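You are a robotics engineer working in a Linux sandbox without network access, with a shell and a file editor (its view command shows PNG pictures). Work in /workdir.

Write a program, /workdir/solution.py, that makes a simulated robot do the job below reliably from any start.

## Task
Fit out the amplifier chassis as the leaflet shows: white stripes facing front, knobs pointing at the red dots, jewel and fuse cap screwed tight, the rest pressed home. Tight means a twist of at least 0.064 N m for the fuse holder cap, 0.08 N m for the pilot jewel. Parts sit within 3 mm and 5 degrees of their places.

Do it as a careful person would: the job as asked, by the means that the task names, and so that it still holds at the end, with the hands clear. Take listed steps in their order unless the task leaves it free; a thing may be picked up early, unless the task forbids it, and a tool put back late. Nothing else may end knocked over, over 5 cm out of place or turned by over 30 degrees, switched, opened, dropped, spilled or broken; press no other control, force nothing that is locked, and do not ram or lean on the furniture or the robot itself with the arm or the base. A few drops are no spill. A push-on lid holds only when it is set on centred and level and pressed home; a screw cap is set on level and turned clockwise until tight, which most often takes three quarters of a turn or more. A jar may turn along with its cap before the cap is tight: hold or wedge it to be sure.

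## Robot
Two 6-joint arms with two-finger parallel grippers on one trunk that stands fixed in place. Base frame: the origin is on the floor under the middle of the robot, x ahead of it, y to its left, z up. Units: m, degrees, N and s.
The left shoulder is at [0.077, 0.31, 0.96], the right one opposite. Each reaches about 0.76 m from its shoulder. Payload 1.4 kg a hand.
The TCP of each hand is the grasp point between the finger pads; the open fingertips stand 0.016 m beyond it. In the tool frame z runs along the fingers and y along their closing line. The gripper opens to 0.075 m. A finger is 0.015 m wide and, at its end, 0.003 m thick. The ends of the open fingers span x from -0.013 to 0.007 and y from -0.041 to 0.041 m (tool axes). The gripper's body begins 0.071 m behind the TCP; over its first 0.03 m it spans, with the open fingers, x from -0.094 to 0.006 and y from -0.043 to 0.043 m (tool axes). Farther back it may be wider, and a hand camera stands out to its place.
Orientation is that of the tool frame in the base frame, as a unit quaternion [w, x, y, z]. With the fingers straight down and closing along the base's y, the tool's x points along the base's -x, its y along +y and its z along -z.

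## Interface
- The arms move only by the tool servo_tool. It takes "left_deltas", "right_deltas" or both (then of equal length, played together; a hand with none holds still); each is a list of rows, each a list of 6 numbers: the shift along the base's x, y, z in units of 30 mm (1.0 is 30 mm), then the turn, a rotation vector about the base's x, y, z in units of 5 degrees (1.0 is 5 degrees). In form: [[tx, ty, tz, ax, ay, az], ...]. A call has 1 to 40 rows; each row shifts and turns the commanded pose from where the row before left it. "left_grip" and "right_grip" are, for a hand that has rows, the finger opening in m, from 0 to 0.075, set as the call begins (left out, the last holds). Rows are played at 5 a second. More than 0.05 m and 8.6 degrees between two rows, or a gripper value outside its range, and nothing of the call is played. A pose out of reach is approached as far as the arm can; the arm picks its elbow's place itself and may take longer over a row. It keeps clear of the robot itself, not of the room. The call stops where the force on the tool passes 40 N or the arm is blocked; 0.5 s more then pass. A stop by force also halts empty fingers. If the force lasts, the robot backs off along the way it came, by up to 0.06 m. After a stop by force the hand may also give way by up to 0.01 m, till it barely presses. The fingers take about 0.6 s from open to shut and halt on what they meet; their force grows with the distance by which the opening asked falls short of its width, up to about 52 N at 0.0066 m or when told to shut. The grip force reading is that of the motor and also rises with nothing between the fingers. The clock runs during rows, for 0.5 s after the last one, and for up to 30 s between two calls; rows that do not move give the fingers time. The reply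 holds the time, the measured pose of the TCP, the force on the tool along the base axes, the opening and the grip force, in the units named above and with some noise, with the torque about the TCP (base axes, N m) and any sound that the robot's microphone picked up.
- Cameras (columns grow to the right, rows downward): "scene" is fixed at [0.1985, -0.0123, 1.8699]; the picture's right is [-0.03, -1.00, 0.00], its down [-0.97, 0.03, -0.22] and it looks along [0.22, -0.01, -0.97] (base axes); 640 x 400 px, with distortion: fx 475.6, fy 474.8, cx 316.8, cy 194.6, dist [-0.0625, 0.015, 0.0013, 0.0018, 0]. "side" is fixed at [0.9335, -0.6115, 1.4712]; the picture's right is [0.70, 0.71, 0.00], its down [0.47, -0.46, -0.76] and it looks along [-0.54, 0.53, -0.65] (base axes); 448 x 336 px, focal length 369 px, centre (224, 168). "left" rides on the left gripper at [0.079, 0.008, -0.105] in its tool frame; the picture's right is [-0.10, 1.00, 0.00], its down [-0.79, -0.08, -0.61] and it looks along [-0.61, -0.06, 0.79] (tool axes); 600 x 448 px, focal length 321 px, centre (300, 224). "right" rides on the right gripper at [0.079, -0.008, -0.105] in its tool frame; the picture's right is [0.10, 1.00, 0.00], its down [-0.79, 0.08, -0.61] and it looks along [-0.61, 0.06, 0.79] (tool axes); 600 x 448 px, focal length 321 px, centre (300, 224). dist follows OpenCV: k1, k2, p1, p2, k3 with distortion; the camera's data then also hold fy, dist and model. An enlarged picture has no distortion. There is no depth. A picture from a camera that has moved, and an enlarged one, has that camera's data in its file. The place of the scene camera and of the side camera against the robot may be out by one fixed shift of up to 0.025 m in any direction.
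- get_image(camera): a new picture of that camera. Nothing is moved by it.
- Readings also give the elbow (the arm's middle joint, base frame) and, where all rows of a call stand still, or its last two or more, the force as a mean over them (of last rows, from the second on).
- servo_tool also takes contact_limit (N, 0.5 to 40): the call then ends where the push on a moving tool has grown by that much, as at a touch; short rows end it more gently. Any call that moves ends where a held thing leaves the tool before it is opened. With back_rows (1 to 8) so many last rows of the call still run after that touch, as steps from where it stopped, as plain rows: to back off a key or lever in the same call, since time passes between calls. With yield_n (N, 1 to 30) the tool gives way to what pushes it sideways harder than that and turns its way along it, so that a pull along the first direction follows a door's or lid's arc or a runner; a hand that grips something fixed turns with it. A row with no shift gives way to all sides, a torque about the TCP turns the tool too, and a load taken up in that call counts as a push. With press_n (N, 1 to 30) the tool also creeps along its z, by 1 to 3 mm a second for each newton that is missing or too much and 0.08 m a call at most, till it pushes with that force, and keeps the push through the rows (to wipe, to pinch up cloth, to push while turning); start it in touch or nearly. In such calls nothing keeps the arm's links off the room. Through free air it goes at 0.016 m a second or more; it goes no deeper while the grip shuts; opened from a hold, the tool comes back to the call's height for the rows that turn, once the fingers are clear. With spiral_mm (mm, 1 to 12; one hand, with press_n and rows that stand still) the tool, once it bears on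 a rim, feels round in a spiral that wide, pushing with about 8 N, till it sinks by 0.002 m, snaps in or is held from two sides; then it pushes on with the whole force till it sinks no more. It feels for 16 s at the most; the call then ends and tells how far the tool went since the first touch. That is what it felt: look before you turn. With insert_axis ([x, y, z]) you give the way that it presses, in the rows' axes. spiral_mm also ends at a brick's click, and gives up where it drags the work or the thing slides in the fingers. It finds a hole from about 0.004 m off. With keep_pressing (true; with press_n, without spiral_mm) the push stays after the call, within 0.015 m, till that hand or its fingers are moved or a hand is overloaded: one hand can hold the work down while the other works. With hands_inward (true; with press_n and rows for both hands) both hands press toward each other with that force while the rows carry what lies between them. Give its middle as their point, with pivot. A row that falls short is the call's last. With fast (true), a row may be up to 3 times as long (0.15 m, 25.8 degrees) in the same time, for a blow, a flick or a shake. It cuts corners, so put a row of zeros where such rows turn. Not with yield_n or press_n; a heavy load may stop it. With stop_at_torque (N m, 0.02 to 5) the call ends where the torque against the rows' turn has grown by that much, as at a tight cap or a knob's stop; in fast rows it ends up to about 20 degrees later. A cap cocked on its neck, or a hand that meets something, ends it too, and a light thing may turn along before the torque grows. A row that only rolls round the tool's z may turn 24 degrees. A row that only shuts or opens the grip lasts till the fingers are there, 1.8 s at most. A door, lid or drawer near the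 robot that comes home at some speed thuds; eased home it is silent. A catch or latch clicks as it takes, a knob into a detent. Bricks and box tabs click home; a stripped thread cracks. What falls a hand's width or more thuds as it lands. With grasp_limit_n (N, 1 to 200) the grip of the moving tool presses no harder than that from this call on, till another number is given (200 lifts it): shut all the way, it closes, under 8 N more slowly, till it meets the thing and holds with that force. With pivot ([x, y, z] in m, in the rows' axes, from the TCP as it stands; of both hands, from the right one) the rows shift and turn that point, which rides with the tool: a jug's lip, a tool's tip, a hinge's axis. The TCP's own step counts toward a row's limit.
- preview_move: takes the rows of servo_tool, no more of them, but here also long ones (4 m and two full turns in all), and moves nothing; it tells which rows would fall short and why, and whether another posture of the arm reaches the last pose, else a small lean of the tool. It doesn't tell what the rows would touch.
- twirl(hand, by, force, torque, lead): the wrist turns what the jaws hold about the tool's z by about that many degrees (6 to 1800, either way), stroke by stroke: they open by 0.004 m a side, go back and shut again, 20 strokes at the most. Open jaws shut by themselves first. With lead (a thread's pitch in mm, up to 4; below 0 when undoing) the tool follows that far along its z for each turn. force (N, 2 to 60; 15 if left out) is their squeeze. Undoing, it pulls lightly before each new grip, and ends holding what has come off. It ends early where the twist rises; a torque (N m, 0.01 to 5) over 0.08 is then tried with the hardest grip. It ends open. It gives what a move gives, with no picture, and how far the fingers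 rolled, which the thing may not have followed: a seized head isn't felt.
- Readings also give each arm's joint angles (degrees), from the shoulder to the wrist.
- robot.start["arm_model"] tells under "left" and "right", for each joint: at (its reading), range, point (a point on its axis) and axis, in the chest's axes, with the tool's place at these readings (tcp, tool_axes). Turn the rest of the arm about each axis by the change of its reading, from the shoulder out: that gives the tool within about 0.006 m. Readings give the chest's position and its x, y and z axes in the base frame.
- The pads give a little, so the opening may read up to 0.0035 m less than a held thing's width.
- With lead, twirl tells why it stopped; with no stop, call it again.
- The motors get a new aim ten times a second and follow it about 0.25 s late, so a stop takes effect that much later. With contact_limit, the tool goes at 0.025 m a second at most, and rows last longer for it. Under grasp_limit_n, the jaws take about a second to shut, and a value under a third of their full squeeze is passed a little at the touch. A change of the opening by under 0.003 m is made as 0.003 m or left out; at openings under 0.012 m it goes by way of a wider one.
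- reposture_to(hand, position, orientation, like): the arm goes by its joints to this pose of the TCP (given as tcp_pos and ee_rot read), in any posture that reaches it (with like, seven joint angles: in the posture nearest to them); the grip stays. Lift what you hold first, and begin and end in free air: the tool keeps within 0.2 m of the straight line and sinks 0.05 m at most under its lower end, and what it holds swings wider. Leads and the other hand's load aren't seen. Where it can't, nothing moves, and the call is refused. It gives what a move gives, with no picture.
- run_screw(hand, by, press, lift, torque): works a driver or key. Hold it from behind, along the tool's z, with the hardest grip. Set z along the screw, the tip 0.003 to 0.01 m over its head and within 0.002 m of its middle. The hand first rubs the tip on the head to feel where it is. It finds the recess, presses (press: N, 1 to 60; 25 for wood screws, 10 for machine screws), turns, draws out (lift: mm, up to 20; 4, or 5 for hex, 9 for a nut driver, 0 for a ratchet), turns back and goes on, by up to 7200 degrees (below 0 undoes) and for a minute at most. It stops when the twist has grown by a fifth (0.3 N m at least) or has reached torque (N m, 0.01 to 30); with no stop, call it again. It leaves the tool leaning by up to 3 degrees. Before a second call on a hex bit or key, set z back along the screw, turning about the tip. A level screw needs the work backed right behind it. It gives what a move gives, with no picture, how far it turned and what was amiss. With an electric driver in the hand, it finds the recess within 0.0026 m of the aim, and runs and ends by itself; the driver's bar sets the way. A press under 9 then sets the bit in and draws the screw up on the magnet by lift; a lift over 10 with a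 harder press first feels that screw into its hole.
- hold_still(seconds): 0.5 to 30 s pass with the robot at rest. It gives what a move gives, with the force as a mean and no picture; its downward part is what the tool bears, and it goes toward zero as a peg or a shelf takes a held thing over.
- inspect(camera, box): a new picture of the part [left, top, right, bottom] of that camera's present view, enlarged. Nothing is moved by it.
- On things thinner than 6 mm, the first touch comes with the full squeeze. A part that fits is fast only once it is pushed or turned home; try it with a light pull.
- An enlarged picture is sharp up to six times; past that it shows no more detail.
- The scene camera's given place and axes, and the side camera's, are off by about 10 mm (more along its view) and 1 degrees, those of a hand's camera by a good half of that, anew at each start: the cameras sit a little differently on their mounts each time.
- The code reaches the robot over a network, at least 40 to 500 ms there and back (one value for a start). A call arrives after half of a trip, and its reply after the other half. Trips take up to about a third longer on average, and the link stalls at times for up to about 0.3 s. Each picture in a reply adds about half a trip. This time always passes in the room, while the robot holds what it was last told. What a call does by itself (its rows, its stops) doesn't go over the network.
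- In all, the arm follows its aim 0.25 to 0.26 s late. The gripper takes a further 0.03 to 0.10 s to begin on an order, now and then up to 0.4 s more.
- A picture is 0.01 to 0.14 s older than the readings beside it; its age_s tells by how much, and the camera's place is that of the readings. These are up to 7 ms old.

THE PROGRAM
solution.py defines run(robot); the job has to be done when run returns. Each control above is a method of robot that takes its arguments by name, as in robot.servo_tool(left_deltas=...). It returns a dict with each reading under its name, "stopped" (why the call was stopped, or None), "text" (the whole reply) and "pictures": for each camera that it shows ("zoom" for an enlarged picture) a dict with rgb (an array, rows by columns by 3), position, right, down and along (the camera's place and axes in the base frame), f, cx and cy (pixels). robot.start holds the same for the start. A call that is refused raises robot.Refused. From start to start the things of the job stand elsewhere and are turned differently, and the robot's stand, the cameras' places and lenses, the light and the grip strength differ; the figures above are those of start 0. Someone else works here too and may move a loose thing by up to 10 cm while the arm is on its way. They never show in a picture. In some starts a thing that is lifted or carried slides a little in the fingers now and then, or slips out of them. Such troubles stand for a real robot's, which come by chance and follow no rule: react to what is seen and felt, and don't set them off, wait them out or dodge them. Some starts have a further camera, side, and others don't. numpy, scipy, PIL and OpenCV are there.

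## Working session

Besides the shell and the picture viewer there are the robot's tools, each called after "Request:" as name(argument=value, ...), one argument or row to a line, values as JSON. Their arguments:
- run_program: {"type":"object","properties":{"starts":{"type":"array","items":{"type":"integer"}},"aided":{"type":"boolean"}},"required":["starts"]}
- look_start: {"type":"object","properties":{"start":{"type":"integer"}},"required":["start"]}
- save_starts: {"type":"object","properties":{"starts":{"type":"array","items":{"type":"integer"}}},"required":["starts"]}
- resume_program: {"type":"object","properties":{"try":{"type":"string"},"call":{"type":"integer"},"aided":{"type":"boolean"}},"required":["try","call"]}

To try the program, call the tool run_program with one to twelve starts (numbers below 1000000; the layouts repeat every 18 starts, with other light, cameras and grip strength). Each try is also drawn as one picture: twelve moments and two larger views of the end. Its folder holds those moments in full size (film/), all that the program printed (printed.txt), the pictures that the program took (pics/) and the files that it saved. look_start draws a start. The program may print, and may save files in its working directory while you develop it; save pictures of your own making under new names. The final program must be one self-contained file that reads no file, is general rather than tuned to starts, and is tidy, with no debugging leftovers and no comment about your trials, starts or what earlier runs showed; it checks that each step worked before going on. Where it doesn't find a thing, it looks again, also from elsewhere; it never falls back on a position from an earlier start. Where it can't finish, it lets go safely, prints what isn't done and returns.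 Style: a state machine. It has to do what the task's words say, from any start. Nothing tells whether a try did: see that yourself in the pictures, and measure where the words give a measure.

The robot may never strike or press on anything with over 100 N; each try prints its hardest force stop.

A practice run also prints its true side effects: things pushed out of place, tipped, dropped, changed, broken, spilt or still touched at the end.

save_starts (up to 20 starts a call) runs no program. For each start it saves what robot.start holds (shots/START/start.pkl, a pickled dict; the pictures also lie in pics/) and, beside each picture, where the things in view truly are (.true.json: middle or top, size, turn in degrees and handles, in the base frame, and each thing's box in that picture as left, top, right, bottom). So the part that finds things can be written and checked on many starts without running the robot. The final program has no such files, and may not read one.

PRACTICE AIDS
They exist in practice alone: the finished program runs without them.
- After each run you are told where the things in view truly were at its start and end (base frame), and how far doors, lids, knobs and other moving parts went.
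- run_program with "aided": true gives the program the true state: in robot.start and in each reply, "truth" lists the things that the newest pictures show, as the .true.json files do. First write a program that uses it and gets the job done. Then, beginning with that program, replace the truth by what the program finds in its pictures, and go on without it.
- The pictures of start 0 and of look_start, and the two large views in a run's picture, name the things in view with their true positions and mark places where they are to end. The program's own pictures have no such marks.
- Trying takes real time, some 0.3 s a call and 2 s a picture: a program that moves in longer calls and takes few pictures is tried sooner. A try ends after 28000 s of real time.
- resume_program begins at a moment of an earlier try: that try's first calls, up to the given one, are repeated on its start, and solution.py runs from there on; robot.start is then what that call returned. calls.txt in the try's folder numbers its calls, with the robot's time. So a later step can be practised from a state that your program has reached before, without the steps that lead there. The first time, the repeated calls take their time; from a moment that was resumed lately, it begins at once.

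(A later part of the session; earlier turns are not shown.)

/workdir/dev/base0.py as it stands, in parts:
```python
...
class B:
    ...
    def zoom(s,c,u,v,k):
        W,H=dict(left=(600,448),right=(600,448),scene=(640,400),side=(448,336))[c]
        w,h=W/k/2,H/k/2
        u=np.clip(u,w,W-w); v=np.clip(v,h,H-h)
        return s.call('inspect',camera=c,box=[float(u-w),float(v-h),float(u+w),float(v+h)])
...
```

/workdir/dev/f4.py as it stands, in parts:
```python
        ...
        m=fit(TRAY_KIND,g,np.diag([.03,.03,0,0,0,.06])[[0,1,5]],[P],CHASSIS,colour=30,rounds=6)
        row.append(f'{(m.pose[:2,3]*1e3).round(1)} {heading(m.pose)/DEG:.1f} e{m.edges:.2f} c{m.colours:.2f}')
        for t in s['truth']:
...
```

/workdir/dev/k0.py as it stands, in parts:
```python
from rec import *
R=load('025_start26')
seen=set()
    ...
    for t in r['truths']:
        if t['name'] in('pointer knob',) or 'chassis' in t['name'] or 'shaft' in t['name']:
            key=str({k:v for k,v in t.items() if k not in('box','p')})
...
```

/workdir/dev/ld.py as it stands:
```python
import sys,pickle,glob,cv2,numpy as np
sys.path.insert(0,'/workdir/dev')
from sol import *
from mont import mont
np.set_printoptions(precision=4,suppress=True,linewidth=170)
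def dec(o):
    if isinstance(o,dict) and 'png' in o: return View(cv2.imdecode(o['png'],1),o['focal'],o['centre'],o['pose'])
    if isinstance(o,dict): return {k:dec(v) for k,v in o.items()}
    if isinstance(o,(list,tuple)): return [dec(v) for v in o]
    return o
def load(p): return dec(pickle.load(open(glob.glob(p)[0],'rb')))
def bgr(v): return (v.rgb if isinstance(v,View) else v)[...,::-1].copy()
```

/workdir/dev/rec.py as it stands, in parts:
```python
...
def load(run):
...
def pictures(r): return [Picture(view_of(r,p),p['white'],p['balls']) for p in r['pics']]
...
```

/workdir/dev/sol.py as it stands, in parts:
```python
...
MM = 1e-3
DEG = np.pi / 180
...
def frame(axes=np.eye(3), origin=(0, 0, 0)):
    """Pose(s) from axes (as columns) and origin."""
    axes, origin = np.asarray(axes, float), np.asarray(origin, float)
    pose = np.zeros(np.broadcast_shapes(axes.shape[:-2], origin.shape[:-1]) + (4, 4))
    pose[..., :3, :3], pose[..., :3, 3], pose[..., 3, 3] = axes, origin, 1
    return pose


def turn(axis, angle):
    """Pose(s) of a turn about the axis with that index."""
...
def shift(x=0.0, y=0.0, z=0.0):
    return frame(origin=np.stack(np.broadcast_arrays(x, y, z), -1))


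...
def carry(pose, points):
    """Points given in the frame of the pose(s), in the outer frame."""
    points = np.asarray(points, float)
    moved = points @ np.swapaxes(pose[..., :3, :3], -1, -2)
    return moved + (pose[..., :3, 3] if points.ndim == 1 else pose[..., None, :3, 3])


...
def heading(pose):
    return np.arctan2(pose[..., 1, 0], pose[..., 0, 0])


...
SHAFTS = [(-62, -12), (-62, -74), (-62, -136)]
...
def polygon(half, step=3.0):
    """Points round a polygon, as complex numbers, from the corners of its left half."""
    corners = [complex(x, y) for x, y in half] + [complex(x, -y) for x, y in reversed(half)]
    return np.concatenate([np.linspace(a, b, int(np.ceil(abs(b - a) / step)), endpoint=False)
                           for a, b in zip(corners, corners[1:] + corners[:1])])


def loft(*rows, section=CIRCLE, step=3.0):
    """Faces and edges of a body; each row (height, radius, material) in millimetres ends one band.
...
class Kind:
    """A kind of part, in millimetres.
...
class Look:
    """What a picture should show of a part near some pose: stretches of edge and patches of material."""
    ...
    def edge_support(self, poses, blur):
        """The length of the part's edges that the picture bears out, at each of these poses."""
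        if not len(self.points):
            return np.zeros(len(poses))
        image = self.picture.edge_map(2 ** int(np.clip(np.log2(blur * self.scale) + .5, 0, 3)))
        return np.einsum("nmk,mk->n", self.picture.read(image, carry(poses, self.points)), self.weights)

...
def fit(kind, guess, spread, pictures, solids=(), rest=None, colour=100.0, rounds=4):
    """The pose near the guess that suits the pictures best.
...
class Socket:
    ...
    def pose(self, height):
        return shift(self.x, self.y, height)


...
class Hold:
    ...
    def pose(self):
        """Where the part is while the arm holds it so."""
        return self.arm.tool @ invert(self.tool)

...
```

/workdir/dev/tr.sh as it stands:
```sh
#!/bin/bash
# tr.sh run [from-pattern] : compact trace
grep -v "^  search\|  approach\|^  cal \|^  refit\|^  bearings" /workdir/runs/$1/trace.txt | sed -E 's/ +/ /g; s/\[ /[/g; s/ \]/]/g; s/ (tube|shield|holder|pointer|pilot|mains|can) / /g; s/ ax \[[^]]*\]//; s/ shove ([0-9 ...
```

View /workdir/dev/v/a.png

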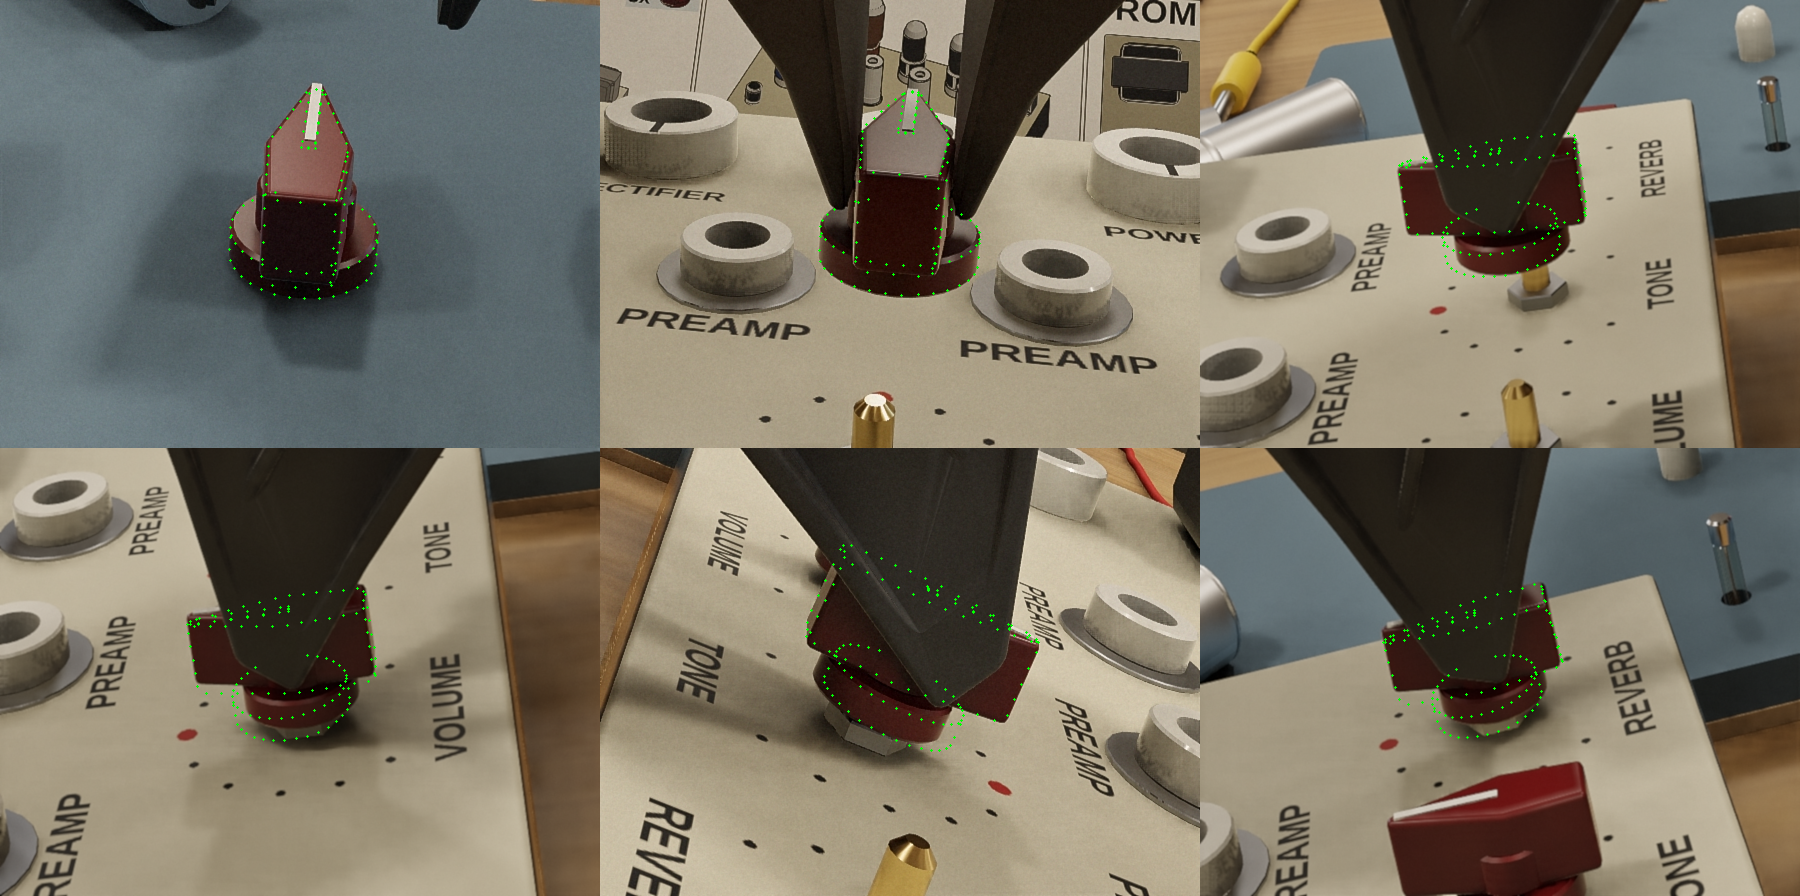

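```bash
cd /workdir; cat > dev/k1.py <<'EOF'
from rec import *
def make(p):
    return Kind("pointer knob",[loft((0,p['sr'],"wine"),(p['sh'],p['sr'],"wine"),(p['sh'],p['hr'],"wine"),(p['hh'],p['hr'],"wine")),
      loft((p['z0'],1,"wine"),(p['z1'],1,"wine"),section=polygon([(p['tx'],p['tw']),(p['mx'],p['mw']),(p['bx'],p['bw'])])),
      loft((p['z1']+.1,1,"white"),(p['z1']+.2,1,"white"),section=polygon([(p['s1'],p['sw']),(p['s0'],p['sw'])]))],
      [(0,4,10.5),(4,18,6)],[(0,4,10.5),(4,9,6.5),(4,18,4)],("wine",11),[(12,12)])
P=dict(sr=10.5,sh=4,hr=7,hh=9.5,z0=5,z1=18,tx=19,tw=1,mx=2,mw=5.8,bx=-14,bw=4.5,s1=18.3,s0=1.5,sw=.95)
data=[]
for run,ns in [('025_start26',[59,73,81,100,109,121,186,198,217,238,247,261,270,288,329]),('025_start25',[230,241,312,325,472,455])]:
    for r in load(run):
        if r['n'] in ns and r['name']!='refit':
            data.append([r,pictures(r),r['match']['pose']@shift(x=-2.3*MM)])
print(len(data))
for outer in range(3):
    K=make(P)
    for d in data:
        r=d[0]
        if r['name']=='seated': g=frame(turn(2,heading(d[2]))[:3,:3],(-.062,min(np.array(SHAFTS)[:,1]*MM,key=lambda y:abs(y-d[2][1,3])),.003)); sp=np.diag([.2*MM,.2*MM,.2*MM,.3*DEG,.3*DEG,3*DEG])
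        elif r['name']=='seen': g=d[2]; sp=np.diag([MM,MM,MM,.5*DEG,.5*DEG,2*DEG])
        else: g=d[2]; sp=np.diag([MM,MM,1.5*MM,DEG,DEG,2*DEG])
        m=fit(K,g,sp,d[1],r.get('solids',()),colour=10); d[2]=m.pose
        if outer==2:
            t=r['truth']; print(r['name'],r['n'],f'e{m.edges:.2f} c{m.colours:.2f}',(m.pose[:3,3]/MM).round(1),'err',((carry(m.pose,(2.5*MM,0,9*MM))-t['p'])/MM).round(1),f"yaw {heading(m.pose)/DEG-90:.1f} / {t['yaw']}")
    def score(p):
        K=make(p); return sum(Look(pic,K,d[2],d[0].get('solids',())).edge_support(d[2][None],.2*MM)[0] for d in data for pic in d[1])
    if outer==2: break
    for k in P:
        vals=P[k]+np.array([-1.2,-.8,-.4,-.2,0,.2,.4,.8,1.2])*(.5 if k in('tw','sw','mw','bw','sr') else 1)
        sc=[score({**P,k:v}) for v in vals]; P[k]=round(float(vals[np.argmax(sc)]),2)
    print(P,max(sc))
EOF
cd dev; export OMP_NUM_THREADS=1 OPENBLAS_NUM_THREADS=1; time python3 k1.py 2>&1 | tail -n 30 | cut -c1-250
```

```text
19
{'sr': 10.5, 'sh': 4.0, 'hr': 7.0, 'hh': 10.7, 'z0': 5.0, 'z1': 17.2, 'tx': 18.6, 'tw': 0.8, 'mx': 0.8, 'mw': 5.8, 'bx': -13.8, 'bw': 4.6, 's1': 18.7, 's0': 1.1, 'sw': 0.85} 1.6927969881393632
{'sr': 10.5, 'sh': 4.0, 'hr': 7.0, 'hh': 10.5, 'z0': 5.0, 'z1': 17.2, 'tx': 18.6, 'tw': 0.8, 'mx': -0.4, 'mw': 5.9, 'bx': -13.8, 'bw': 4.7, 's1': 18.9, 's0': 0.9, 'sw': 0.85} 1.865220589494147
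seen 59 e0.48 c0.60 [ -62.5 -303.   -40.8] err [0.  0.1 1.2] yaw -90.4 / -90.0
held 73 e0.39 c0.08 [-65.4 -14.3  38.6] err [ 0.1 -0.3  0.6] yaw -89.4 / -90.0
held 81 e0.46 c0.13 [-62.5 -10.6   4.7] err [-0.1  1.2  0.8] yaw -89.0 / -90.0
seated 100 e0.45 c0.47 [-61.7 -11.9   3.2] err [-0.2  0.1  0.2] yaw -88.0 / -87.0
seen 109 e0.49 c0.76 [ -62.4 -363.4  -41.4] err [   0.3 -120.4    0.6] yaw -90.1 / -90.0
held 121 e0.46 c0.16 [-64.3 -76.7  35.2] err [ -2.8 -64.5  32.2] yaw -90.3 / -87.0
seen 186 e0.47 c-0.43 [-208.7 -150.   -57.4] err [-146.4   92.9  -15.3] yaw -91.0 / -90.0
held 198 e0.31 c0.47 [-65.3 -78.2  36.1] err [ -4.  -66.1  33.2] yaw -89.3 / -87.0
held 217 e0.45 c0.44 [-62.7 -73.7   4.6] err [ -0.8 -61.6   1.5] yaw -90.3 / -87.0
seated 238 e0.46 c-0.05 [-62.1 -73.9   3. ] err [ -0.6 -61.9  -0. ] yaw -91.6 / -87.0
seen 247 e0.50 c0.91 [ -62.5 -242.3  -42.3] err [ 0.1  0.6 -0.3] yaw -89.9 / -90.0
held 261 e0.52 c0.32 [ -65.5 -137.9   36.6] err [ 0.9  0.1 -0.4] yaw -89.9 / -90.0
held 270 e0.31 c0.36 [ -61.8 -135.1    5. ] err [0.9 0.8 1. ] yaw -92.4 / -91.0
seated 288 e0.43 c0.44 [ -61.7 -135.8    3.2] err [0.8 0.  0.2] yaw -94.4 / -95.0
seated 329 e0.45 c0.36 [ -61.8 -135.8    3.1] err [0.7 0.  0.1] yaw -94.2 / -95.0
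seen 230 e0.46 c0.57 [ -79.2 -252.7  -41.8] err [-0.5 -0.5  0.1] yaw -87.5 / -88.0
seen 312 e0.49 c0.76 [ -74.4 -371.6  -41.6] err [ 17.3 -72.5   0.4] yaw -87.3 / 60.0
seated 455 e0.39 c-0.28 [-62.2 -12.2   2.9] err [   9.2 -122.7    2.9] yaw -77.5 / -179.0
seated 472 e0.21 c-0.03 [-62.1 -12.1   3. ] err [   9.4 -123.3    3. ] yaw -94.6 / -179.0
real	0m45.548s
user	0m44.717s
sys	0m0.569s
```

```bash
cd /workdir; for s in 25 24 19; do grep -h "approach\|  grip \|^== \(pick\|fasten\|seat\|screw\)\|  stroke .* of" runs/025_start$s/trace.txt | sed -E 's/ +/ /g; s/\[ /[/g; s/ \]/]/g' | awk '/^==/{printf "\n%s %s: ",$2,$3} /approach/{gsub(/\[/,"");printf "(%s: %s %s %s) ",$2,$4,$5,$6} /grip/{gsub(/\[/,"");printf "GRIP %s %s %s",$6,$7,$8} /stroke/{printf "%s s%s ",$5,$7}' | cut -c1-200 | head -n 16; done; sed -n 1,131p src/10_kin.py
```

```text
pick can: (36: 0.8 0.2 3.2) (23: -1. -0.4 -0.9) (11: 0.1 -0. -0.5) (0: -2.1 -0.9 -0.8) GRIP -0.1 -0.1 -0.5
seat can: (13: -3.9 -0.1 -7.2) (7: -0.5 -0.6 1.) (4: 0.5 -0.5 1.6) (13: -3.6 -0.1 -6.1) (7: -0.4 -0.6 0.6) (4: 0.8 -0.7 2.2) 
fasten can: left s21 (36: -1.1 -1.6 3.) (23: -0.1 -0.6 -0.8) (11: -0.3 0.2 0.9) (0: -0.3 1.1 -1.7) GRIP -0.9 1.6 -2.8
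pick pointer: (36: -1.6 1.8 1.2) (23: -0.8 -0.1 -0.8) (11: 0. -1.4 -0.6) (0: -0.3 -0.2 -0.7) GRIP -0.3 -0.3 -0.7
seat pointer: (13: -0.3 -0.7 -4.3) (7: -0.4 -0.8 0.7) (4: 0.7 -0.5 2.) (13: -0.6 -1.3 0.2) (7: 0.8 -0.7 2.) (4: 0. -0. 1.3) (13: -3.1 -0.6 -5.) (7: 1.4 1. 4.6) (4: 1. 0.5 3.5) (13: -1.5 -2.9 -2.3) (7:
fasten pointer: left s14 (36: 0.6 -0.1 5.6) (23: -1.1 -0.8 -1.3) (11: -1.1 -0.5 -5.2) (0: -0.3 -1.4 3.4) GRIP -0.7 0.7 -4.1
pick pointer: (36: -1.5 -2.1 0.2) (23: 0.5 0.7 0.9) (11: -1. 1.3 -0.1) (0: -0.5 1. 0.1) GRIP 1.2 -0.4 -0.
seat pointer: (13: -2.8 0.3 -4.1) (7: 0.6 1.1 1.4) (4: 0.7 -0.2 3.2) (13: -0.7 -4. -2.8) (7: 0.1 0.6 3.8) (4: 0.6 1.1 3.2) (13: -2.7 -0.9 -4.1) (7: 0.3 1.4 4.8) (4: 1.3 0.8 2.3) (13: 1.1 -2.3 4.2) (7:
fasten pointer: left s14 (36: 2.4 -0.3 4.5) (23: -1.6 0.4 -3.4) (11: -0.9 -0.7 -0.1) (0: -0.8 -1.1 2.1) GRIP 0.2 -0. -0.3
pick pointer: (36: -2.3 -0.4 1.3) (23: 0.6 -0.7 -0.2) (11: 0.3 0.5 0.8) (0: -0. 0.5 0.) GRIP 0.8 -0.1 0.2
seat pointer: (13: -1.5 -0.9 2.9) (7: -1.2 -0.6 -2.7) (4: 0.1 0. 0.1) (13: -0.4 -1. 3.3) (7: -1.2 -1.3 -2.1) (4: -0.1 -0.8 -0.3) (13: -2.4 0.2 -1.7) (7: 0.4 -0.3 2.6) (4: 0.9 0.2 3.2) 
fasten pointer: left s14 (36: -0.5 1. 1.2) (23: 0.6 -0.7 1.5) (11: -0.5 -2.2 2.5) (0: 0.7 0.1 2.1) GRIP 2.2 0.3 2.7
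fasten pointer: left s14 (36: -0.5 1.5 3.3) (23: -0.3 0.3 -0.5) (11: -0.2 -0.7 0.5) (0: 0.2 -1.7 1.1) GRIP -3.1 1.4 0.9
fasten pointer: left s14 (36: 0. -0.9 2.7) (23: -1.2 -1.1 -0.9) (11: -0.9 -0.4 0.6) (0: -0. -0.1 -2.6) GRIP -0.6 0.6 -1.8
fasten pointer: left s56 (36: -2.5 -1. -0.3) (23: 0.1 0.5 0.7) (11: 0. 0.4 0.1) (0: 0.4 -0.2 0.6) GRIP 0.6 0.3 0.5

pick mains: (36: 1.3 0.8 4.4) (23: -0.1 1.8 -3.) (11: 1.2 0.7 -0.4) (0: 1. -0.3 -0.) GRIP -1.9 -0. -1.3
seat mains: (13: 0.9 -2.2 -0.3) (7: -0.3 -1.1 0.9) (4: -0.4 1.7 1.) 
fasten mains: left s0 (36: 1.9 -2.4 1.9) (23: -0.3 -1.1 0.1) (11: -0. -0.3 0.2) (0: -0.9 0.2 -0.3) GRIP -2.3 0.4 -0.5
fasten mains: left s0 (36: 1.1 0.2 0.4) (23: -0.6 0.2 -3.3) (11: 0. 0.3 1.7) (0: 1.9 0.2 3.4) GRIP -0.3 0.8 0.4
fasten mains: left s0 (36: 0.3 1.2 -0.6) (23: -0.6 -0. -1.8) (11: 2. -0.3 3.6) (0: -1. -0.4 -0.1) GRIP -1.2 -0.2 -2.6
fasten mains: left s0 (36: -0.7 -0.1 -3.3) (23: 0.6 0.3 3.) (11: 1.1 0.4 1.1) (0: -0.7 0.7 0.3) GRIP -0.2 0.5 1.7
pick mains: (36: 0.5 0.9 1.3) (23: 0.7 0.7 -0.2) (11: -1. 0.9 -1.3) (0: 0.2 0.6 -0.4) 

pick preamp: (36: -1.5 -0.6 -0.5) (23: 0.5 0.3 0.1) (11: 0.6 1.2 0.5) (0: 1.7 0.5 1.1) GRIP 0. -1.2 -0.5
seat preamp: (13: 2. 0.6 0.7) (7: 0. 1.4 0.2) (4: -0.5 1. 0.6) 
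fasten preamp: left s35 (36: -1.4 -1.1 -0.2) (23: -0.3 0.2 0.2) (11: -0.1 0.5 0.2) (0: 1. 0.5 2.8) GRIP 0.5 0.5 -2.7
pick tube: (36: -1.4 1.7 0.8) (23: -1.3 -2.1 0.2) (11: 0.4 -1.1 0.4) (0: 1.5 -0.1 0.6) GRIP 0.7 0.4 -1.(20: 1.1 2.5 1.5) (11: -1.4 -0.6 1.2) (4: -1.2 -1.4 -0.1) (0: -0.7 -1. -0.6) (-2: 1.1 0.7 1.1) 
pick tube: (36: 1.7 0.7 0.2) (23: 0.9 0.5 1.9) (11: -0.6 0.9 -0.8) (0: 0.3 0.1 0.3) GRIP 0.1 -0.2 0.2
seat tube: (13: -0.6 1.4 -2.2) (7: 0.1 -0. 2.1) (4: 0.4 -0.5 2.1) 
fasten tube: left s35 (36: -2.1 -1.4 0.6) (23: -0.3 -0.1 0.2) (11: 0.4 -0.9 -0.2) (0: -0. 1. 0.3) GRIP 1.8 0.5 -1.
# ---------------------------------------------------------------------------------------------
# Kinematics of one arm, from the point where its first axis is level with the shoulder
# ---------------------------------------------------------------------------------------------

SHOULDER, UPPER_ARM, WRIST, PALM, TCP_OFFSET = 0.02, 0.264, 0.074, 0.1663, 0.044
FOREARM, FOREARM_CRANK = np.hypot(0.245, 0.06), np.arctan2(0.06, 0.245)
# Joints: swivel, shoulder, elbow (0 = stretched), wrist pitch, wrist yaw, roll.
JOINT_LOW = np.array([-110, -40, 0, -88, -88, -118]) * DEG
JOINT_HIGH = np.array([110, 118, 161, 88, 88, 118]) * DEG
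STIFFNESS = np.array([80, 80, 80, 10, 10, 10])
MOST_GIVE = np.array([10, 11, 10, 11, 11, 11]) * DEG


def link_frames(q):
    """Frames of the six links and of the tool for joint angles q."""
    swivel = turn(2, q[..., 0])
    upper = swivel @ shift(x=SHOULDER) @ turn(1, q[..., 1])
    fore = upper @ shift(z=UPPER_ARM) @ turn(1, q[..., 2])
    pitch = fore @ shift(z=FOREARM) @ turn(1, q[..., 3] + FOREARM_CRANK)
    yaw = pitch @ shift(z=WRIST) @ turn(0, -q[..., 4])
    roll = yaw @ turn(2, q[..., 5])
    return swivel, upper, fore, pitch, yaw, roll, roll @ shift(TCP_OFFSET, 0, PALM)


def forward(q):
    return link_frames(q)[-1]


def inverse(tool):
    """Joint angles (elbow up) for tool poses; the elbow angle is below 0 where they are too far."""
    x, z = tool[..., :3, 0], tool[..., :3, 2]
    centre = tool[..., :3, 3] - PALM * z - TCP_OFFSET * x
    swivel = np.arctan2(centre[..., 1], centre[..., 0])
    out = np.stack([np.cos(swivel), np.sin(swivel), 0 * swivel], -1)
    dip = np.arctan2(-z[..., 2], (z * out).sum(-1))
    yaw = np.arcsin(np.clip(out[..., 0] * z[..., 1] - out[..., 1] * z[..., 0], -1, 1))
    reach = np.hypot(centre[..., 0], centre[..., 1]) - WRIST * np.cos(dip) - SHOULDER
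    height = centre[..., 2] + WRIST * np.sin(dip)
    cosine = (reach ** 2 + height ** 2 - UPPER_ARM ** 2 - FOREARM ** 2) / (2 * UPPER_ARM * FOREARM)
    elbow = np.where(cosine > 1, 1 - cosine, np.arccos(np.clip(cosine, -1, 1)))
    shoulder = np.arctan2(reach, height) - np.arctan2(FOREARM * np.sin(elbow), UPPER_ARM + FOREARM * np.cos(elbow))
    pitch = wrap(dip + np.pi / 2 - shoulder - elbow - FOREARM_CRANK)
    level = -out * np.sin(dip)[..., None] - UP * np.cos(dip)[..., None]
    roll = np.arctan2((np.cross(level, x) * z).sum(-1), (level * x).sum(-1))
    return np.stack([swivel, shoulder, elbow, pitch, yaw, roll], -1)


def jacobian(q):
    """The tool's shift and turn (rows) for a turn of each joint (columns)."""
    *links, tool = link_frames(q)
    axes = [links[0][..., :3, 2], *[link[..., :3, 1] for link in links[1:4]], -links[4][..., :3, 0], links[5][..., :3, 2]]
    return np.stack([np.concatenate([np.cross(axis, (tool - link)[..., :3, 3]), axis], -1)
                     for axis, link in zip(axes, links)], -1)


def joint_room(q):
    """The least angle between the joints and their limits; a nearly stretched elbow counts as one."""
    room = np.minimum(q - JOINT_LOW, JOINT_HIGH - q)
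    room[..., 2] = np.minimum((q[..., 2] - 8 * DEG) / 2, room[..., 2])
    room[..., 4] -= 8 * DEG
    return room.min(-1)


def gravity_torques(q):
    """Rough torque of the links' weight on each joint, in N m."""
    links = link_frames(q)
    weights = [(1, 13.0, (0, 0, 0.13)), (2, 10.0, (0, 0, 0.125)), (3, 4.4, (0, 0, 0.037)),
               (4, 4.0, (0, 0, 0.02)), (5, 6.4, (0.004, 0, 0.07))]
    axes = [links[0][..., :3, 2], *[link[..., :3, 1] for link in links[1:4]], -links[4][..., :3, 0], links[5][..., :3, 2]]
    torques = np.zeros(q.shape)
    for link, weight, centre in weights:
        at = carry(links[link], centre)
        for joint in range(1, link + 1):
            lever = at - links[joint][..., :3, 3]
            torques[..., joint] += weight * (lever[..., 0] * axes[joint][..., 1] - lever[..., 1] * axes[joint][..., 0])
    return torques


class ArmModel:
    """How the true arm differs from its readings, fitted to sightings of the chassis.

    The 30 numbers: the arm's base, the joints' zeros, the camera's mount, the joints' give under
    the arm's weight and their play under it.
    """
    MEAN = np.r_[np.zeros(18), np.array([0, .07, 0, .3, .25, 0, 0, 0, 0, .04, .07, .14]) * DEG]
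    SPREAD = np.r_[.04, .04, .03, np.array([1.2, 1.2, 2.5, 1.2, 1, 1, 1.5, 2, 2]) * DEG, .003, .003, .005,
                   np.array([.5, .5, .5, .001, .03, .05, .15, .2, .001, .001, .001, .001, .03, .04, .05]) * DEG]
    BACKLASH = np.array([.095, 0, 0, 0, .03, .02]) * DEG

    def __init__(self, base, mount):
        self.nominal_base, self.nominal_mount = base, mount
        self.values = self.MEAN.copy()
        self.sightings = []

    @property
    def base(self):
        return self.nominal_base @ nudge(self.values[:6])

    @property
    def mount(self):
        return self.nominal_mount @ nudge(self.values[12:18])

    def joint_error(self, torques):
        return self.values[6:12] + self.values[18:24] * torques + self.values[24:] * np.tanh(torques / .05)

    def tool(self, q, lag=0.0):
        """True tool pose at the motor angles q, the links lagging by `lag` within their backlash."""
        return self.base @ forward(q - lag + self.joint_error(gravity_torques(q)))

    def motor_angles(self, tool, exact=True):
        q = inverse(invert(self.base) @ tool)
        rough = q - self.values[6:12]
        return q - self.joint_error(gravity_torques(rough)) if exact else rough

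    def learn(self, q, lag, camera, covariance):
        """Takes in a true pose of the hand camera, with its covariance in the camera's own axes."""
        noise = np.diag(np.r_[[.3 * MM] * 3, [.05 * DEG] * 3] ** 2)
        weight = np.linalg.cholesky(np.linalg.inv(covariance + noise)).T
        self.sightings.append((q - lag, gravity_torques(q), invert(camera), weight))
        angles, torques, seen, weights = map(np.array, zip(*self.sightings[:16], *self.sightings[16:][-50:]))

        def misfit(scaled):
            self.values = self.MEAN + scaled * self.SPREAD
            off = seen @ self.base @ forward(angles + self.joint_error(torques)) @ self.mount
            six = np.c_[off[:, :3, 3], (off[:, [2, 0, 1], [1, 2, 0]] - off[:, [1, 2, 0], [2, 0, 1]]) / 2]
            errors = (weights @ six[..., None]).ravel()
            return np.r_[errors / (1 + (errors / 3) ** 2) ** .25, scaled]

        misfit(least_squares(misfit, (self.values - self.MEAN) / self.SPREAD, max_nfev=12, ftol=1e-3).x)
```

```bash
cd /workdir; head -c 1200 dev/fr0.py; echo; echo ...; head -c 1500 dev/fr2.py; echo; ls runs | tr '\n' ' '; ls runs/022* | head -n 20 | tr '\n' ' '
```

```text
from ld import *; from plot import *
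D=load('/workdir/runs/015*/D.pkl'); np.set_printoptions(precision=2)
def get(side):
    J=np.array([d[side]['J'][[0,1,3,4,5,6]] for d in D]); q=np.array([d[side]['q'] for d in D])/DEG
    sg=np.sign([np.corrcoef(J[:,j],q[:,j])[0,1] for j in range(6)]); off=(q-sg*J).mean(0)
    if __name__=='__main__': print(sg,off,(q-sg*J).std(0))
    return sg*J+off,q,np.array([d[side]['aim'] for d in D])/DEG,np.array([d[side]['v'] for d in D])/DEG,np.array([d['n'] for d in D])
if __name__=='__main__':
  print([d['stop'] for d in D if d['stop']], np.diff([d['t'] for d in D])[:10],[d['n'] for d in D][1:11])
  for side in SIDES:
    J,q,aim,v,n=get(side); q=(J*2+q)/3; e=aim-q
    for j in range(6):
        print(side,j,'range',e[:,j].min().round(2),e[:,j].max().round(2))
        vs=np.unique(v[:,j].round(4))
        if side=='left' or j in(1,3):
          print('  v ',vs); print('  e ',np.array([e[(abs(v[:,j]-x)<1e-4)&(n>=3),j].mean() for x in vs])); print('  sd',np.array([e[(abs(v[:,j]-x)<1e-4)&(n>=3),j].std() for x in vs]))

...
from fr0 import *
ROW=np.array([.03]*3+[5*DEG]*3); U=np.array([1e3]*3+[57.3]*3)
for side in SIDES:
    O=shift(.06,.3*SIDES[side],.96)
    for dec in (9,3,2):
        d=D[0][side]; cur=d['aim']-D[0]['n']*d['v']; ideal=O@forward(cur); hyp=ideal.copy(); E=[]
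        for r in D:
            d=r[side]
            for k in range(r['n']):
                cur=cur+d['v']; nx=O@forward(cur); s=gap(ideal,nx); ideal=nx; hyp=advance(hyp,np.round(s/ROW,dec)*ROW)
            E.append(gap(d['pose'],hyp)*U)
        E=np.array(E); print(side,dec,'sd',E.std(0),'diff sd',np.diff(E,axis=0).std(0),'thirds',[E[i:i+100].mean(0).round(1) for i in(0,160,320)])

003_start0 004_start0 004_start4 005_start0 006_start0 006_start11 007_start0 008_start0 009_start0 010_start0 011_start0 012_start0 013_start0 014_start0 015_start0 016_start0 017_start0 018_start0 019_start0 020_start0 021_start0 022_start0 023_start19 023_start20 023_start21 023_start22 023_start23 023_start24 023_start25 023_start26 023_start27 024_start28 024_start29 024_start30 024_start31 024_start32 024_start33 024_start34 024_start35 025_start0 025_start19 025_start22 025_start24 025_start25 025_start26 calls.txt film film.png pics printed.txt shots.pkl solution.py trace.txt 
```

```bash
cd /workdir/dev; python3 fr0.py 2>&1 | cut -c1-200 | head -n 44; cat fr1.py | head -c 1200
```

```text
[] [0.7 1.6 1.5 1.2 1.5 0.8 1.  1.6 1.  1.6] [np.int64(1), np.int64(5), np.int64(5), np.int64(3), np.int64(5), np.int64(1), np.int64(2), np.int64(5), np.int64(2), np.int64(5)]
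[-1.  1.  1.  1.  1. -1.] [ -0.     0.   -13.76   0.   -90.     0.  ] [0.04 0.05 0.08 0.09 0.07 0.05]
left 0 range -0.26 0.51
  v  [-0.5  -0.3  -0.15 -0.08 -0.04 -0.02 -0.01 -0.   -0.    0.    0.01  0.02  0.04  0.08  0.15  0.3   0.5 ]
  e  [-0.01  0.05 -0.1   0.02  0.04  0.07  0.15  0.07  0.14  0.07  0.19  0.15  0.22  0.23  0.31  0.22  0.19]
  sd [0.05 0.09 0.02 0.11 0.12 0.13 0.11 0.13 0.13 0.13 0.08 0.14 0.15 0.13 0.07 0.07 0.08]
left 1 range -0.92 0.52
  v  [-0.5  -0.3  -0.15 -0.08 -0.04 -0.02 -0.01 -0.   -0.    0.    0.01  0.02  0.04  0.08  0.15  0.3   0.5 ]
  e  [-0.4  -0.4  -0.35 -0.32 -0.28 -0.14 -0.08 -0.16 -0.08 -0.03 -0.02 -0.07  0.1   0.19  0.2   0.19  0.26]
  sd [0.16 0.17 0.21 0.22 0.17 0.21 0.22 0.24 0.22 0.21 0.15 0.19 0.21 0.17 0.14 0.14 0.13]
left 2 range -1.2 0.24
  v  [-0.5  -0.3  -0.15 -0.08 -0.04 -0.02 -0.01 -0.   -0.    0.    0.01  0.02  0.04  0.08  0.15  0.3   0.5 ]
  e  [-0.56 -0.42 -0.55 -0.64 -0.52 -0.51 -0.49 -0.36 -0.42 -0.36 -0.53 -0.36 -0.33 -0.21 -0.18 -0.48 -0.23]
  sd [0.24 0.38 0.32 0.17 0.25 0.19 0.22 0.29 0.26 0.29 0.27 0.22 0.2  0.3  0.28 0.22 0.26]
left 3 range -0.41 1.52
  v  [-0.75 -0.45 -0.23 -0.12 -0.06 -0.03 -0.01 -0.01 -0.    0.01  0.01  0.03  0.06  0.12  0.23  0.45  0.75]
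  e  [0.26 0.38 0.58 0.48 0.48 0.44 0.56 0.61 0.5  0.49 0.52 0.45 0.52 0.7  0.75 0.73 0.71]
  sd [0.36 0.31 0.26 0.22 0.38 0.26 0.39 0.36 0.34 0.4  0.38 0.34 0.45 0.32 0.39 0.34 0.36]
left 4 range -0.66 0.33
  v  [-0.75 -0.45 -0.23 -0.12 -0.06 -0.03 -0.01 -0.01 -0.    0.01  0.01  0.03  0.06  0.12  0.23  0.45  0.75]
  e  [-0.49 -0.37 -0.43 -0.25 -0.25 -0.21 -0.22 -0.19 -0.21 -0.11 -0.18 -0.12 -0.19 -0.1   0.05  0.07  0.12]
  sd [0.12 0.19 0.13 0.19 0.13 0.08 0.19 0.14 0.13 0.07 0.17 0.17 0.18 0.18 0.16 0.14 0.15]
left 5 range -0.7 0.55
  v  [-0.75 -0.45 -0.23 -0.12 -0.06 -0.03 -0.01 -0.01  0.    0.01  0.01  0.03  0.06  0.12  0.23  0.45  0.75]
  e  [-0.37 -0.38 -0.24 -0.21 -0.26 -0.18 -0.14 -0.09 -0.12 -0.14 -0.08 -0.08 -0.09 -0.04 -0.02 -0.06 -0.03]
  sd [0.19 0.14 0.16 0.14 0.19 0.08 0.15 0.1  0.15 0.15 0.14 0.11 0.17 0.24 0.2  0.16 0.15]
[ 1.  1.  1.  1. -1.  1.] [ -0.    -0.   -13.76  -0.    90.     0.  ] [0.04 0.05 0.08 0.08 0.06 0.05]
right 0 range -0.57 0.23
right 1 range -0.88 0.52
  v  [-0.5  -0.3  -0.15 -0.08 -0.04 -0.02 -0.01 -0.   -0.    0.    0.01  0.02  0.04  0.08  0.15  0.3   0.5 ]
  e  [-0.53 -0.38 -0.43 -0.26 -0.31 -0.19 -0.26 -0.21 -0.17 -0.19 -0.12 -0.16 -0.1   0.05  0.15  0.17  0.15]
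  sd [0.18 0.17 0.16 0.17 0.11 0.21 0.13 0.07 0.14 0.07 0.12 0.16 0.12 0.18 0.16 0.12 0.16]
right 2 range -0.59 0.81
right 3 range -0.71 0.7
  v  [-0.75 -0.45 -0.23 -0.12 -0.06 -0.03 -0.01 -0.01  0.    0.01  0.01  0.03  0.06  0.12  0.23  0.45  0.75]
  e  [-0.23 -0.32 -0.07 -0.15 -0.32  0.06 -0.03 -0.05 -0.04  0.   -0.08 -0.06 -0.    0.09  0.16  0.1   0.09]
  sd [0.23 0.24 0.14 0.31 0.29 0.27 0.29 0.15 0.25 0.16 0.21 0.2  0.23 0.23 0.21 0.25 0.12]
right 4 range -0.46 0.78
right 5 range -0.74 0.41
from fr0 import *
ims=[]
for side in ('left',):
    J,q,aim,v,n=get(side); q=(J*2+q)/3; e=aim-q; dq=np.diff(q,axis=0); da=np.diff(aim,axis=0)
    for j in (0,1,2,3):
        z=np.abs(v[1:,j])<.007; s=~z&(np.abs(da[:,j])<.25); b=~z&~s
        x=e[:-1,j]+da[:,j]
        ims.append(scatter([(x[m],dq[m,j]) for m in(z,s,b)],((-1.5,1.5),(-1.5,1.5)),380,'j%d dq vs newerr'%j))
        ims.append(scatter([(q[v[:,j]*k>0,j]-q[:,j].mean(),e[v[:,j]*k>0,j]) for k in(1,-1)],((-4,4),(-1.5,1.5)),380,'e vs q'))
        ims.append(scatter([(np.flatnonzero(v[:,j]*k>0),e[v[:,j]*k>0,j]) for k in(1,-1)],((0,420),(-1.5,1.5)),380,'e vs time'))
mont([ims[i*3+k] for k in range(3) for i in range(4)],4)
```

```bash
cd /workdir; dev/tr.sh 025_start24 | cut -c1-130 | head -n 44; grep -h "^plan" runs/025*/trace.txt | sed -E 's/ +/ /g' | cut -c1-140 | grep -v knob
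```

```text
== calibrate fuse #0 t=0
== survey fuse #52 t=76
== choose fuse #59 t=76
 seen fuse [-122. -244.5 -37.] e0.39 c0.19 s0.82 moved [0. 0. 0.] 0d ERR [0. 0.5 0.] tilt 0/0 yaw -90.0
plan fuse [-122. -245. -37.] left slant 35 tool [-3. 0. 34.] roll 0.00 start 0.18 total 0.62 direct
== pick fuse #60 t=76
 seen fuse [-121.5 -246.2 -36.9] e0.53 c-0.24 s0.75 moved [0.1 -0.1 0.1] 1d ERR [0.5 -1.2 0.1] tilt 1/0 yaw -90.0
 grip 5.5 of 6.2 off [-1.9 -0. -1.3 0.1 0.2 -0.1]
== seat fuse #70 t=107
 held fuse [-65.9 146.4 47.3] e0.41 c0.17 s0.68 moved [1.7 -0.3 2.3] 2d ERR [1.1 0.4 -0.7] tilt 2/2 yaw -52.0
 felt [-0.1 0.8 2.]
 sink 1.5 N [-0.5 0.4 -3.3]
 held fuse [-68.2 150.7 11.1] e0.30 c0.30 s0.27 moved [-0.2 -0. -0.7] 2d ERR [-0.2 0.7 -1.9] tilt 2/0 yaw -54.0
== fasten fuse #87 t=132
 stroke 0 of 0 left slant 0 [-0. -0. 40.]
 grip 5.5 of 6.2 off [-2.3 0.4 -0.5 0.1 0.4 0.1]
 shove 16 [-0. 5. 2.9 1.3 4.6 0.2] room 25
 pressed z -11.1
 shove 21 [-0. 6.6 3.8 1.8 6. 0.3] room 25
 pressed z -11.3
 shove 26 [-0. 8.1 4.7 2.2 7.5 0.3] room 25
 pressed z -11.6
 shove 31 [-0. 9.7 5.6 2.6 8.9 0.4] room 25
 pressed z -11.7
 shove 36 [0.1 11.1 6.1 0.1 10.4 0.] room 24
 pressed z -10.1
 shove 41 [0.1 12.6 6.9 0.2 11.8 0.] room 24
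 pressed z -11.9
 pull rise 8.1
== inspect fuse #104 t=163
 seated fuse [-67.9 150.1 5.4] e0.16 c0.53 s0.44 moved [0.1 0.1 0.4] 0d ERR [0.1 0.1 1.4] tilt 0/0 yaw -53.0
 angle 0.0
== fasten fuse #107 t=170
 stroke 0 of 0 left slant 0 [-0. -0. 40.]
 grip 5.5 of 6.2 off [-0.3 0.8 0.4 0.4 0.3 -0.1]
 shove 16 [-0. 5.1 2.6 -2.1 2.8 0.2] room 20
 pressed z -11.1
 shove 21 [-0. 6.6 3.4 -2.7 3.7 0.3] room 20
 pressed z -10.8
 shove 26 [-0. 8.2 4.2 -3.4 4.5 0.4] room 21
 pressed z -6.3
 shove 31 [-0. 9.8 5. -4. 5.4 0.4] room 21
 pressed z -11.8
 shove 36 [0.1 11.2 5.4 -7.6 6.4 0.3] room 21
plan rectifier tube [-169. 423. -39.] left slant 90 tool [-1. 0. 83.] roll 0.00 start 0.31 total 3.10 via [-210. -50. -40.] [-0.9 -0.5 0. ]
plan rectifier tube [-210. -49. -39.] left slant 49 tool [-1. 0. 84.] roll -0.00 start 0.09 total 0.60 direct
plan power tube [-82. 260. -9.] left slant 49 tool [-1. 0. 67.] roll 0.00 start 0.05 total 0.63 direct
plan preamp tube [-99. 440. -47.] left slant 70 tool [-9. 0. 23.] roll -0.00 start 0.82 total 2.14 direct
plan tube shield [ -3. -418. -44.] right slant 130 tool [-8. 0. 6.] roll -0.00 start 0.49 total 4.07 via [-210. 50. -45.] [0.5 0.9 0. ]
plan tube shield [-211. 51. -44.] left slant 56 tool [-5. 0. 29.] roll -0.00 start 0.35 total 1.10 direct
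plan pilot bulb [-122. -325. -38.] right slant 42 tool [-7. 0. 27.] roll 0.00 start 0.66 total 1.56 direct
plan pilot jewel [-182. -349. -26.] left slant 70 tool [-6. 0. 22.] roll 0.00 start 0.42 total 1.45 direct
plan mains fuse [-122. -245. -37.] left slant 35 tool [-3. 0. 34.] roll 0.00 start 0.18 total 0.62 direct
plan mains fuse [-92. 82. 3.] left slant 28 tool [-5. 0. 38.] roll 0.17 start 1.79 total 2.39 direct
plan can capacitor [-102. 345. -12.] left slant 21 tool [-0. 0. 37.] roll 0.00 start 0.05 total 0.21 direct
```

```bash
cd /workdir; ls shots/0 shots/0/pics start0/pics | tr '\n' ' '; python3 - <<'EOF'
import json
d=json.load(open('shots/0/pics/000_scene.true.json'))
print(type(d), d.keys() if isinstance(d,dict) else len(d))
for t in (d if isinstance(d,list) else d.get('things',[])): print(str(t)[:170])
EOF
cat start0/pics/000_scene.json | cut -c1-600; ls pics | head; ls dev/v
```

```text
shots/0: pics start.pkl  shots/0/pics: 000_left.json 000_left.png 000_left.true.json 000_right.json 000_right.png 000_right.true.json 000_scene.json 000_scene.png 000_scene.true.json 000_side.json 000_side.png 000_side.true.json  start0/pics: 000_left.json 000_left.png 000_right.json 000_right.png 000_scene.json 000_scene.png 000_side.json 000_side.png <class 'dict'> dict_keys(['time_s', 'things'])
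{'name': 'mains fuse', 'centre': [0.463, -0.195, 0.761], 'size': [0.006, 0.006, 0.032], 'yaw': -90.0, 'tilt': 0, 'foot_top_z': [0.745, 0.777]}
{'name': 'rectifier tube', 'centre': [0.415, 0.473, 0.758], 'size': [0.037, 0.037, 0.109], 'yaw': -171.0, 'tilt': 90, 'foot_top_z': [0.74, 0.777], 'box': [107, 198, 125, 
{'name': 'power tube', 'centre': [0.681, 0.33, 0.755], 'size': [0.032, 0.032, 0.089], 'yaw': -14.0, 'tilt': 92, 'foot_top_z': [0.734, 0.776], 'box': [162, 107, 195, 126]}
{'name': 'power tube', 'centre': [0.503, 0.31, 0.791], 'size': [0.032, 0.032, 0.089], 'yaw': -90.0, 'tilt': 0, 'foot_top_z': [0.746, 0.835], 'box': [170, 171, 191, 189]}
{'name': 'preamp tube', 'centre': [0.413, 0.415, 0.779], 'size': [0.021, 0.021, 0.057], 'yaw': -90.0, 'tilt': 0, 'foot_top_z': [0.751, 0.808], 'box': [130, 214, 144, 225]
{'name': 'preamp tube', 'centre': [0.339, 0.452, 0.75], 'size': [0.021, 0.021, 0.057], 'yaw': 62.0, 'tilt': 90, 'foot_top_z': [0.74, 0.761], 'box': [115, 245, 134, 260]}
{'name': 'preamp tube', 'centre': [0.636, 0.457, 0.75], 'size': [0.021, 0.021, 0.057], 'yaw': 100.0, 'tilt': 90, 'foot_top_z': [0.74, 0.761], 'box': [119, 130, 139, 141]}
{'name': 'tube shield', 'centre': [0.597, -0.23, 0.77], 'size': [0.027, 0.027, 0.062], 'yaw': -65.0, 'tilt': 90, 'foot_top_z': [0.751, 0.789], 'box': [391, 125, 414, 151]
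{'name': 'tube shield', 'centre': [0.695, -0.286, 0.754], 'size': [0.027, 0.027, 0.062], 'yaw': 127.0, 'tilt': 90, 'foot_top_z': [0.734, 0.773], 'box': [408, 91, 432, 115
{'name': 'tube shield', 'centre': [0.472, -0.409, 0.754], 'size': [0.027, 0.027, 0.062], 'yaw': 22.0, 'tilt': 90, 'foot_top_z': [0.734, 0.773], 'box': [464, 177, 492, 196
{'name': 'can capacitor', 'centre': [0.503, 0.4, 0.786], 'size': [0.035, 0.035, 0.08], 'yaw': -90.0, 'tilt': 0, 'foot_top_z': [0.746, 0.826], 'box': [131, 170, 155, 191]}
{'name': 'pilot bulb', 'centre': [0.463, -0.275, 0.76], 'size': [0.012, 0.012, 0.026], 'yaw': -90.0, 'tilt': 0, 'foot_top_z': [0.747, 0.773], 'box': [422, 188, 428, 194]}
{'name': 'fuse holder cap', 'centre': [0.388, -0.233, 0.766], 'size': [0.019, 0.019, 0.02], 'yaw': 76.0, 'tilt': 0, 'foot_top_z': [0.756, 0.776], 'box': [405, 217, 415, 2
{'name': 'pilot jewel', 'centre': [0.403, -0.3, 0.772], 'size': [0.024, 0.024, 0.032], 'yaw': -90.0, 'tilt': 0, 'foot_top_z': [0.756, 0.788], 'box': [431, 208, 443, 220]}
{'name': 'pointer knob', 'centre': [0.525, -0.195, 0.765], 'size': [0.021, 0.033, 0.018], 'yaw': -90.0, 'tilt': 0, 'foot_top_z': [0.756, 0.774], 'box': [385, 159, 394, 17
{'name': 'pointer knob', 'centre': [0.525, -0.255, 0.765], 'size': [0.021, 0.033, 0.018], 'yaw': -90.0, 'tilt': 0, 'foot_top_z': [0.756, 0.774], 'box': [409, 158, 418, 17
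{"position": [0.1985, -0.0123, 1.8699], "right": [-0.0313, -0.9995, 0.0], "down": [-0.9739, 0.0305, -0.2249], "along": [0.2248, -0.007, -0.9744], "f": 475.6, "cx": 316.8, "cy": 194.6, "fy": 474.8, "dist": [-0.0625, 0.015, 0.0013, 0.0018, 0], "model": "radial", "age_s": 0.04}
a.png
b.png
c.png
m0.png
m1.png
m2.png
```

```bash
cd /workdir; ls runs/003_start0/pics/*.png | wc -l; python3 - <<'EOF'
import cv2,glob,numpy as np
fs=sorted(glob.glob('runs/003_start0/pics/*zoom.png'))+sorted(glob.glob('runs/004_start0/pics/*zoom.png'))
print(len(fs))
fs=fs[:48]
M=np.zeros((6*120,8*170,3),np.uint8)
for i,f in enumerate(fs):
    im=cv2.resize(cv2.imread(f),(170,120),interpolation=cv2.INTER_AREA); cv2.putText(im,f[5:8]+':'+f.split('/')[-1][:3],(2,12),0,.4,(0,255,0),1); M[i//8*120:i//8*120+120,i%8*170:i%8*170+170]=im
cv2.imwrite('dev/v/a.png',M)
EOF
```

```text
0
20ls: cannot access 'runs/003_start0/pics/*.png': No such file or directory
```

View /workdir/dev/v/a.png

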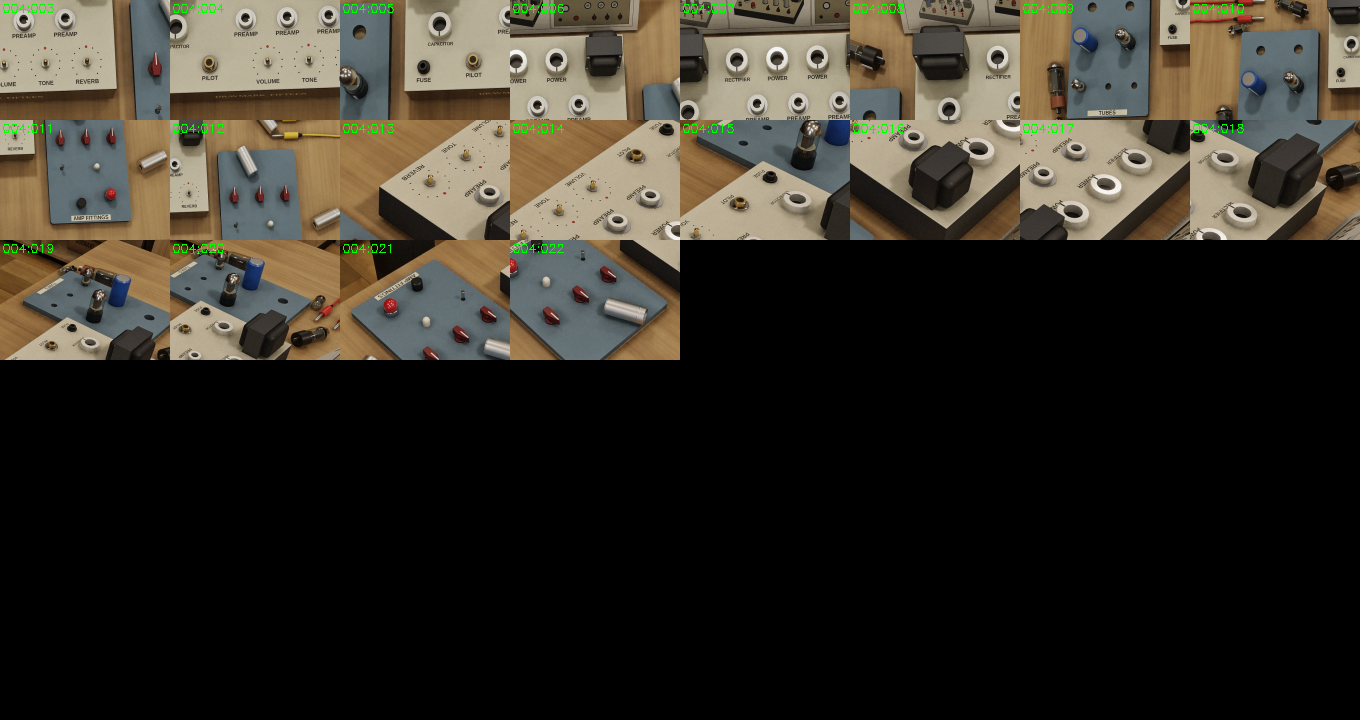

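```bash
cd /workdir; python3 - <<'EOF'
import cv2,glob,numpy as np
fs=sorted(glob.glob('runs/005_start0/pics/*zoom.png'))[:24]+sorted(glob.glob('runs/004_start4/pics/*zoom.png'))[:0]
print(len(fs))
M=np.zeros((3*120,8*170,3),np.uint8)
for i,f in enumerate(fs):
    im=cv2.resize(cv2.imread(f),(170,120),interpolation=cv2.INTER_AREA); cv2.putText(im,f[5:8]+':'+f.split('/')[-1][:3],(2,12),0,.4,(0,255,0),1); M[i//8*120:i//8*120+120,i%8*170:i%8*170+170]=im
cv2.imwrite('dev/v/a.png',M)
EOF
```

```text
6
```

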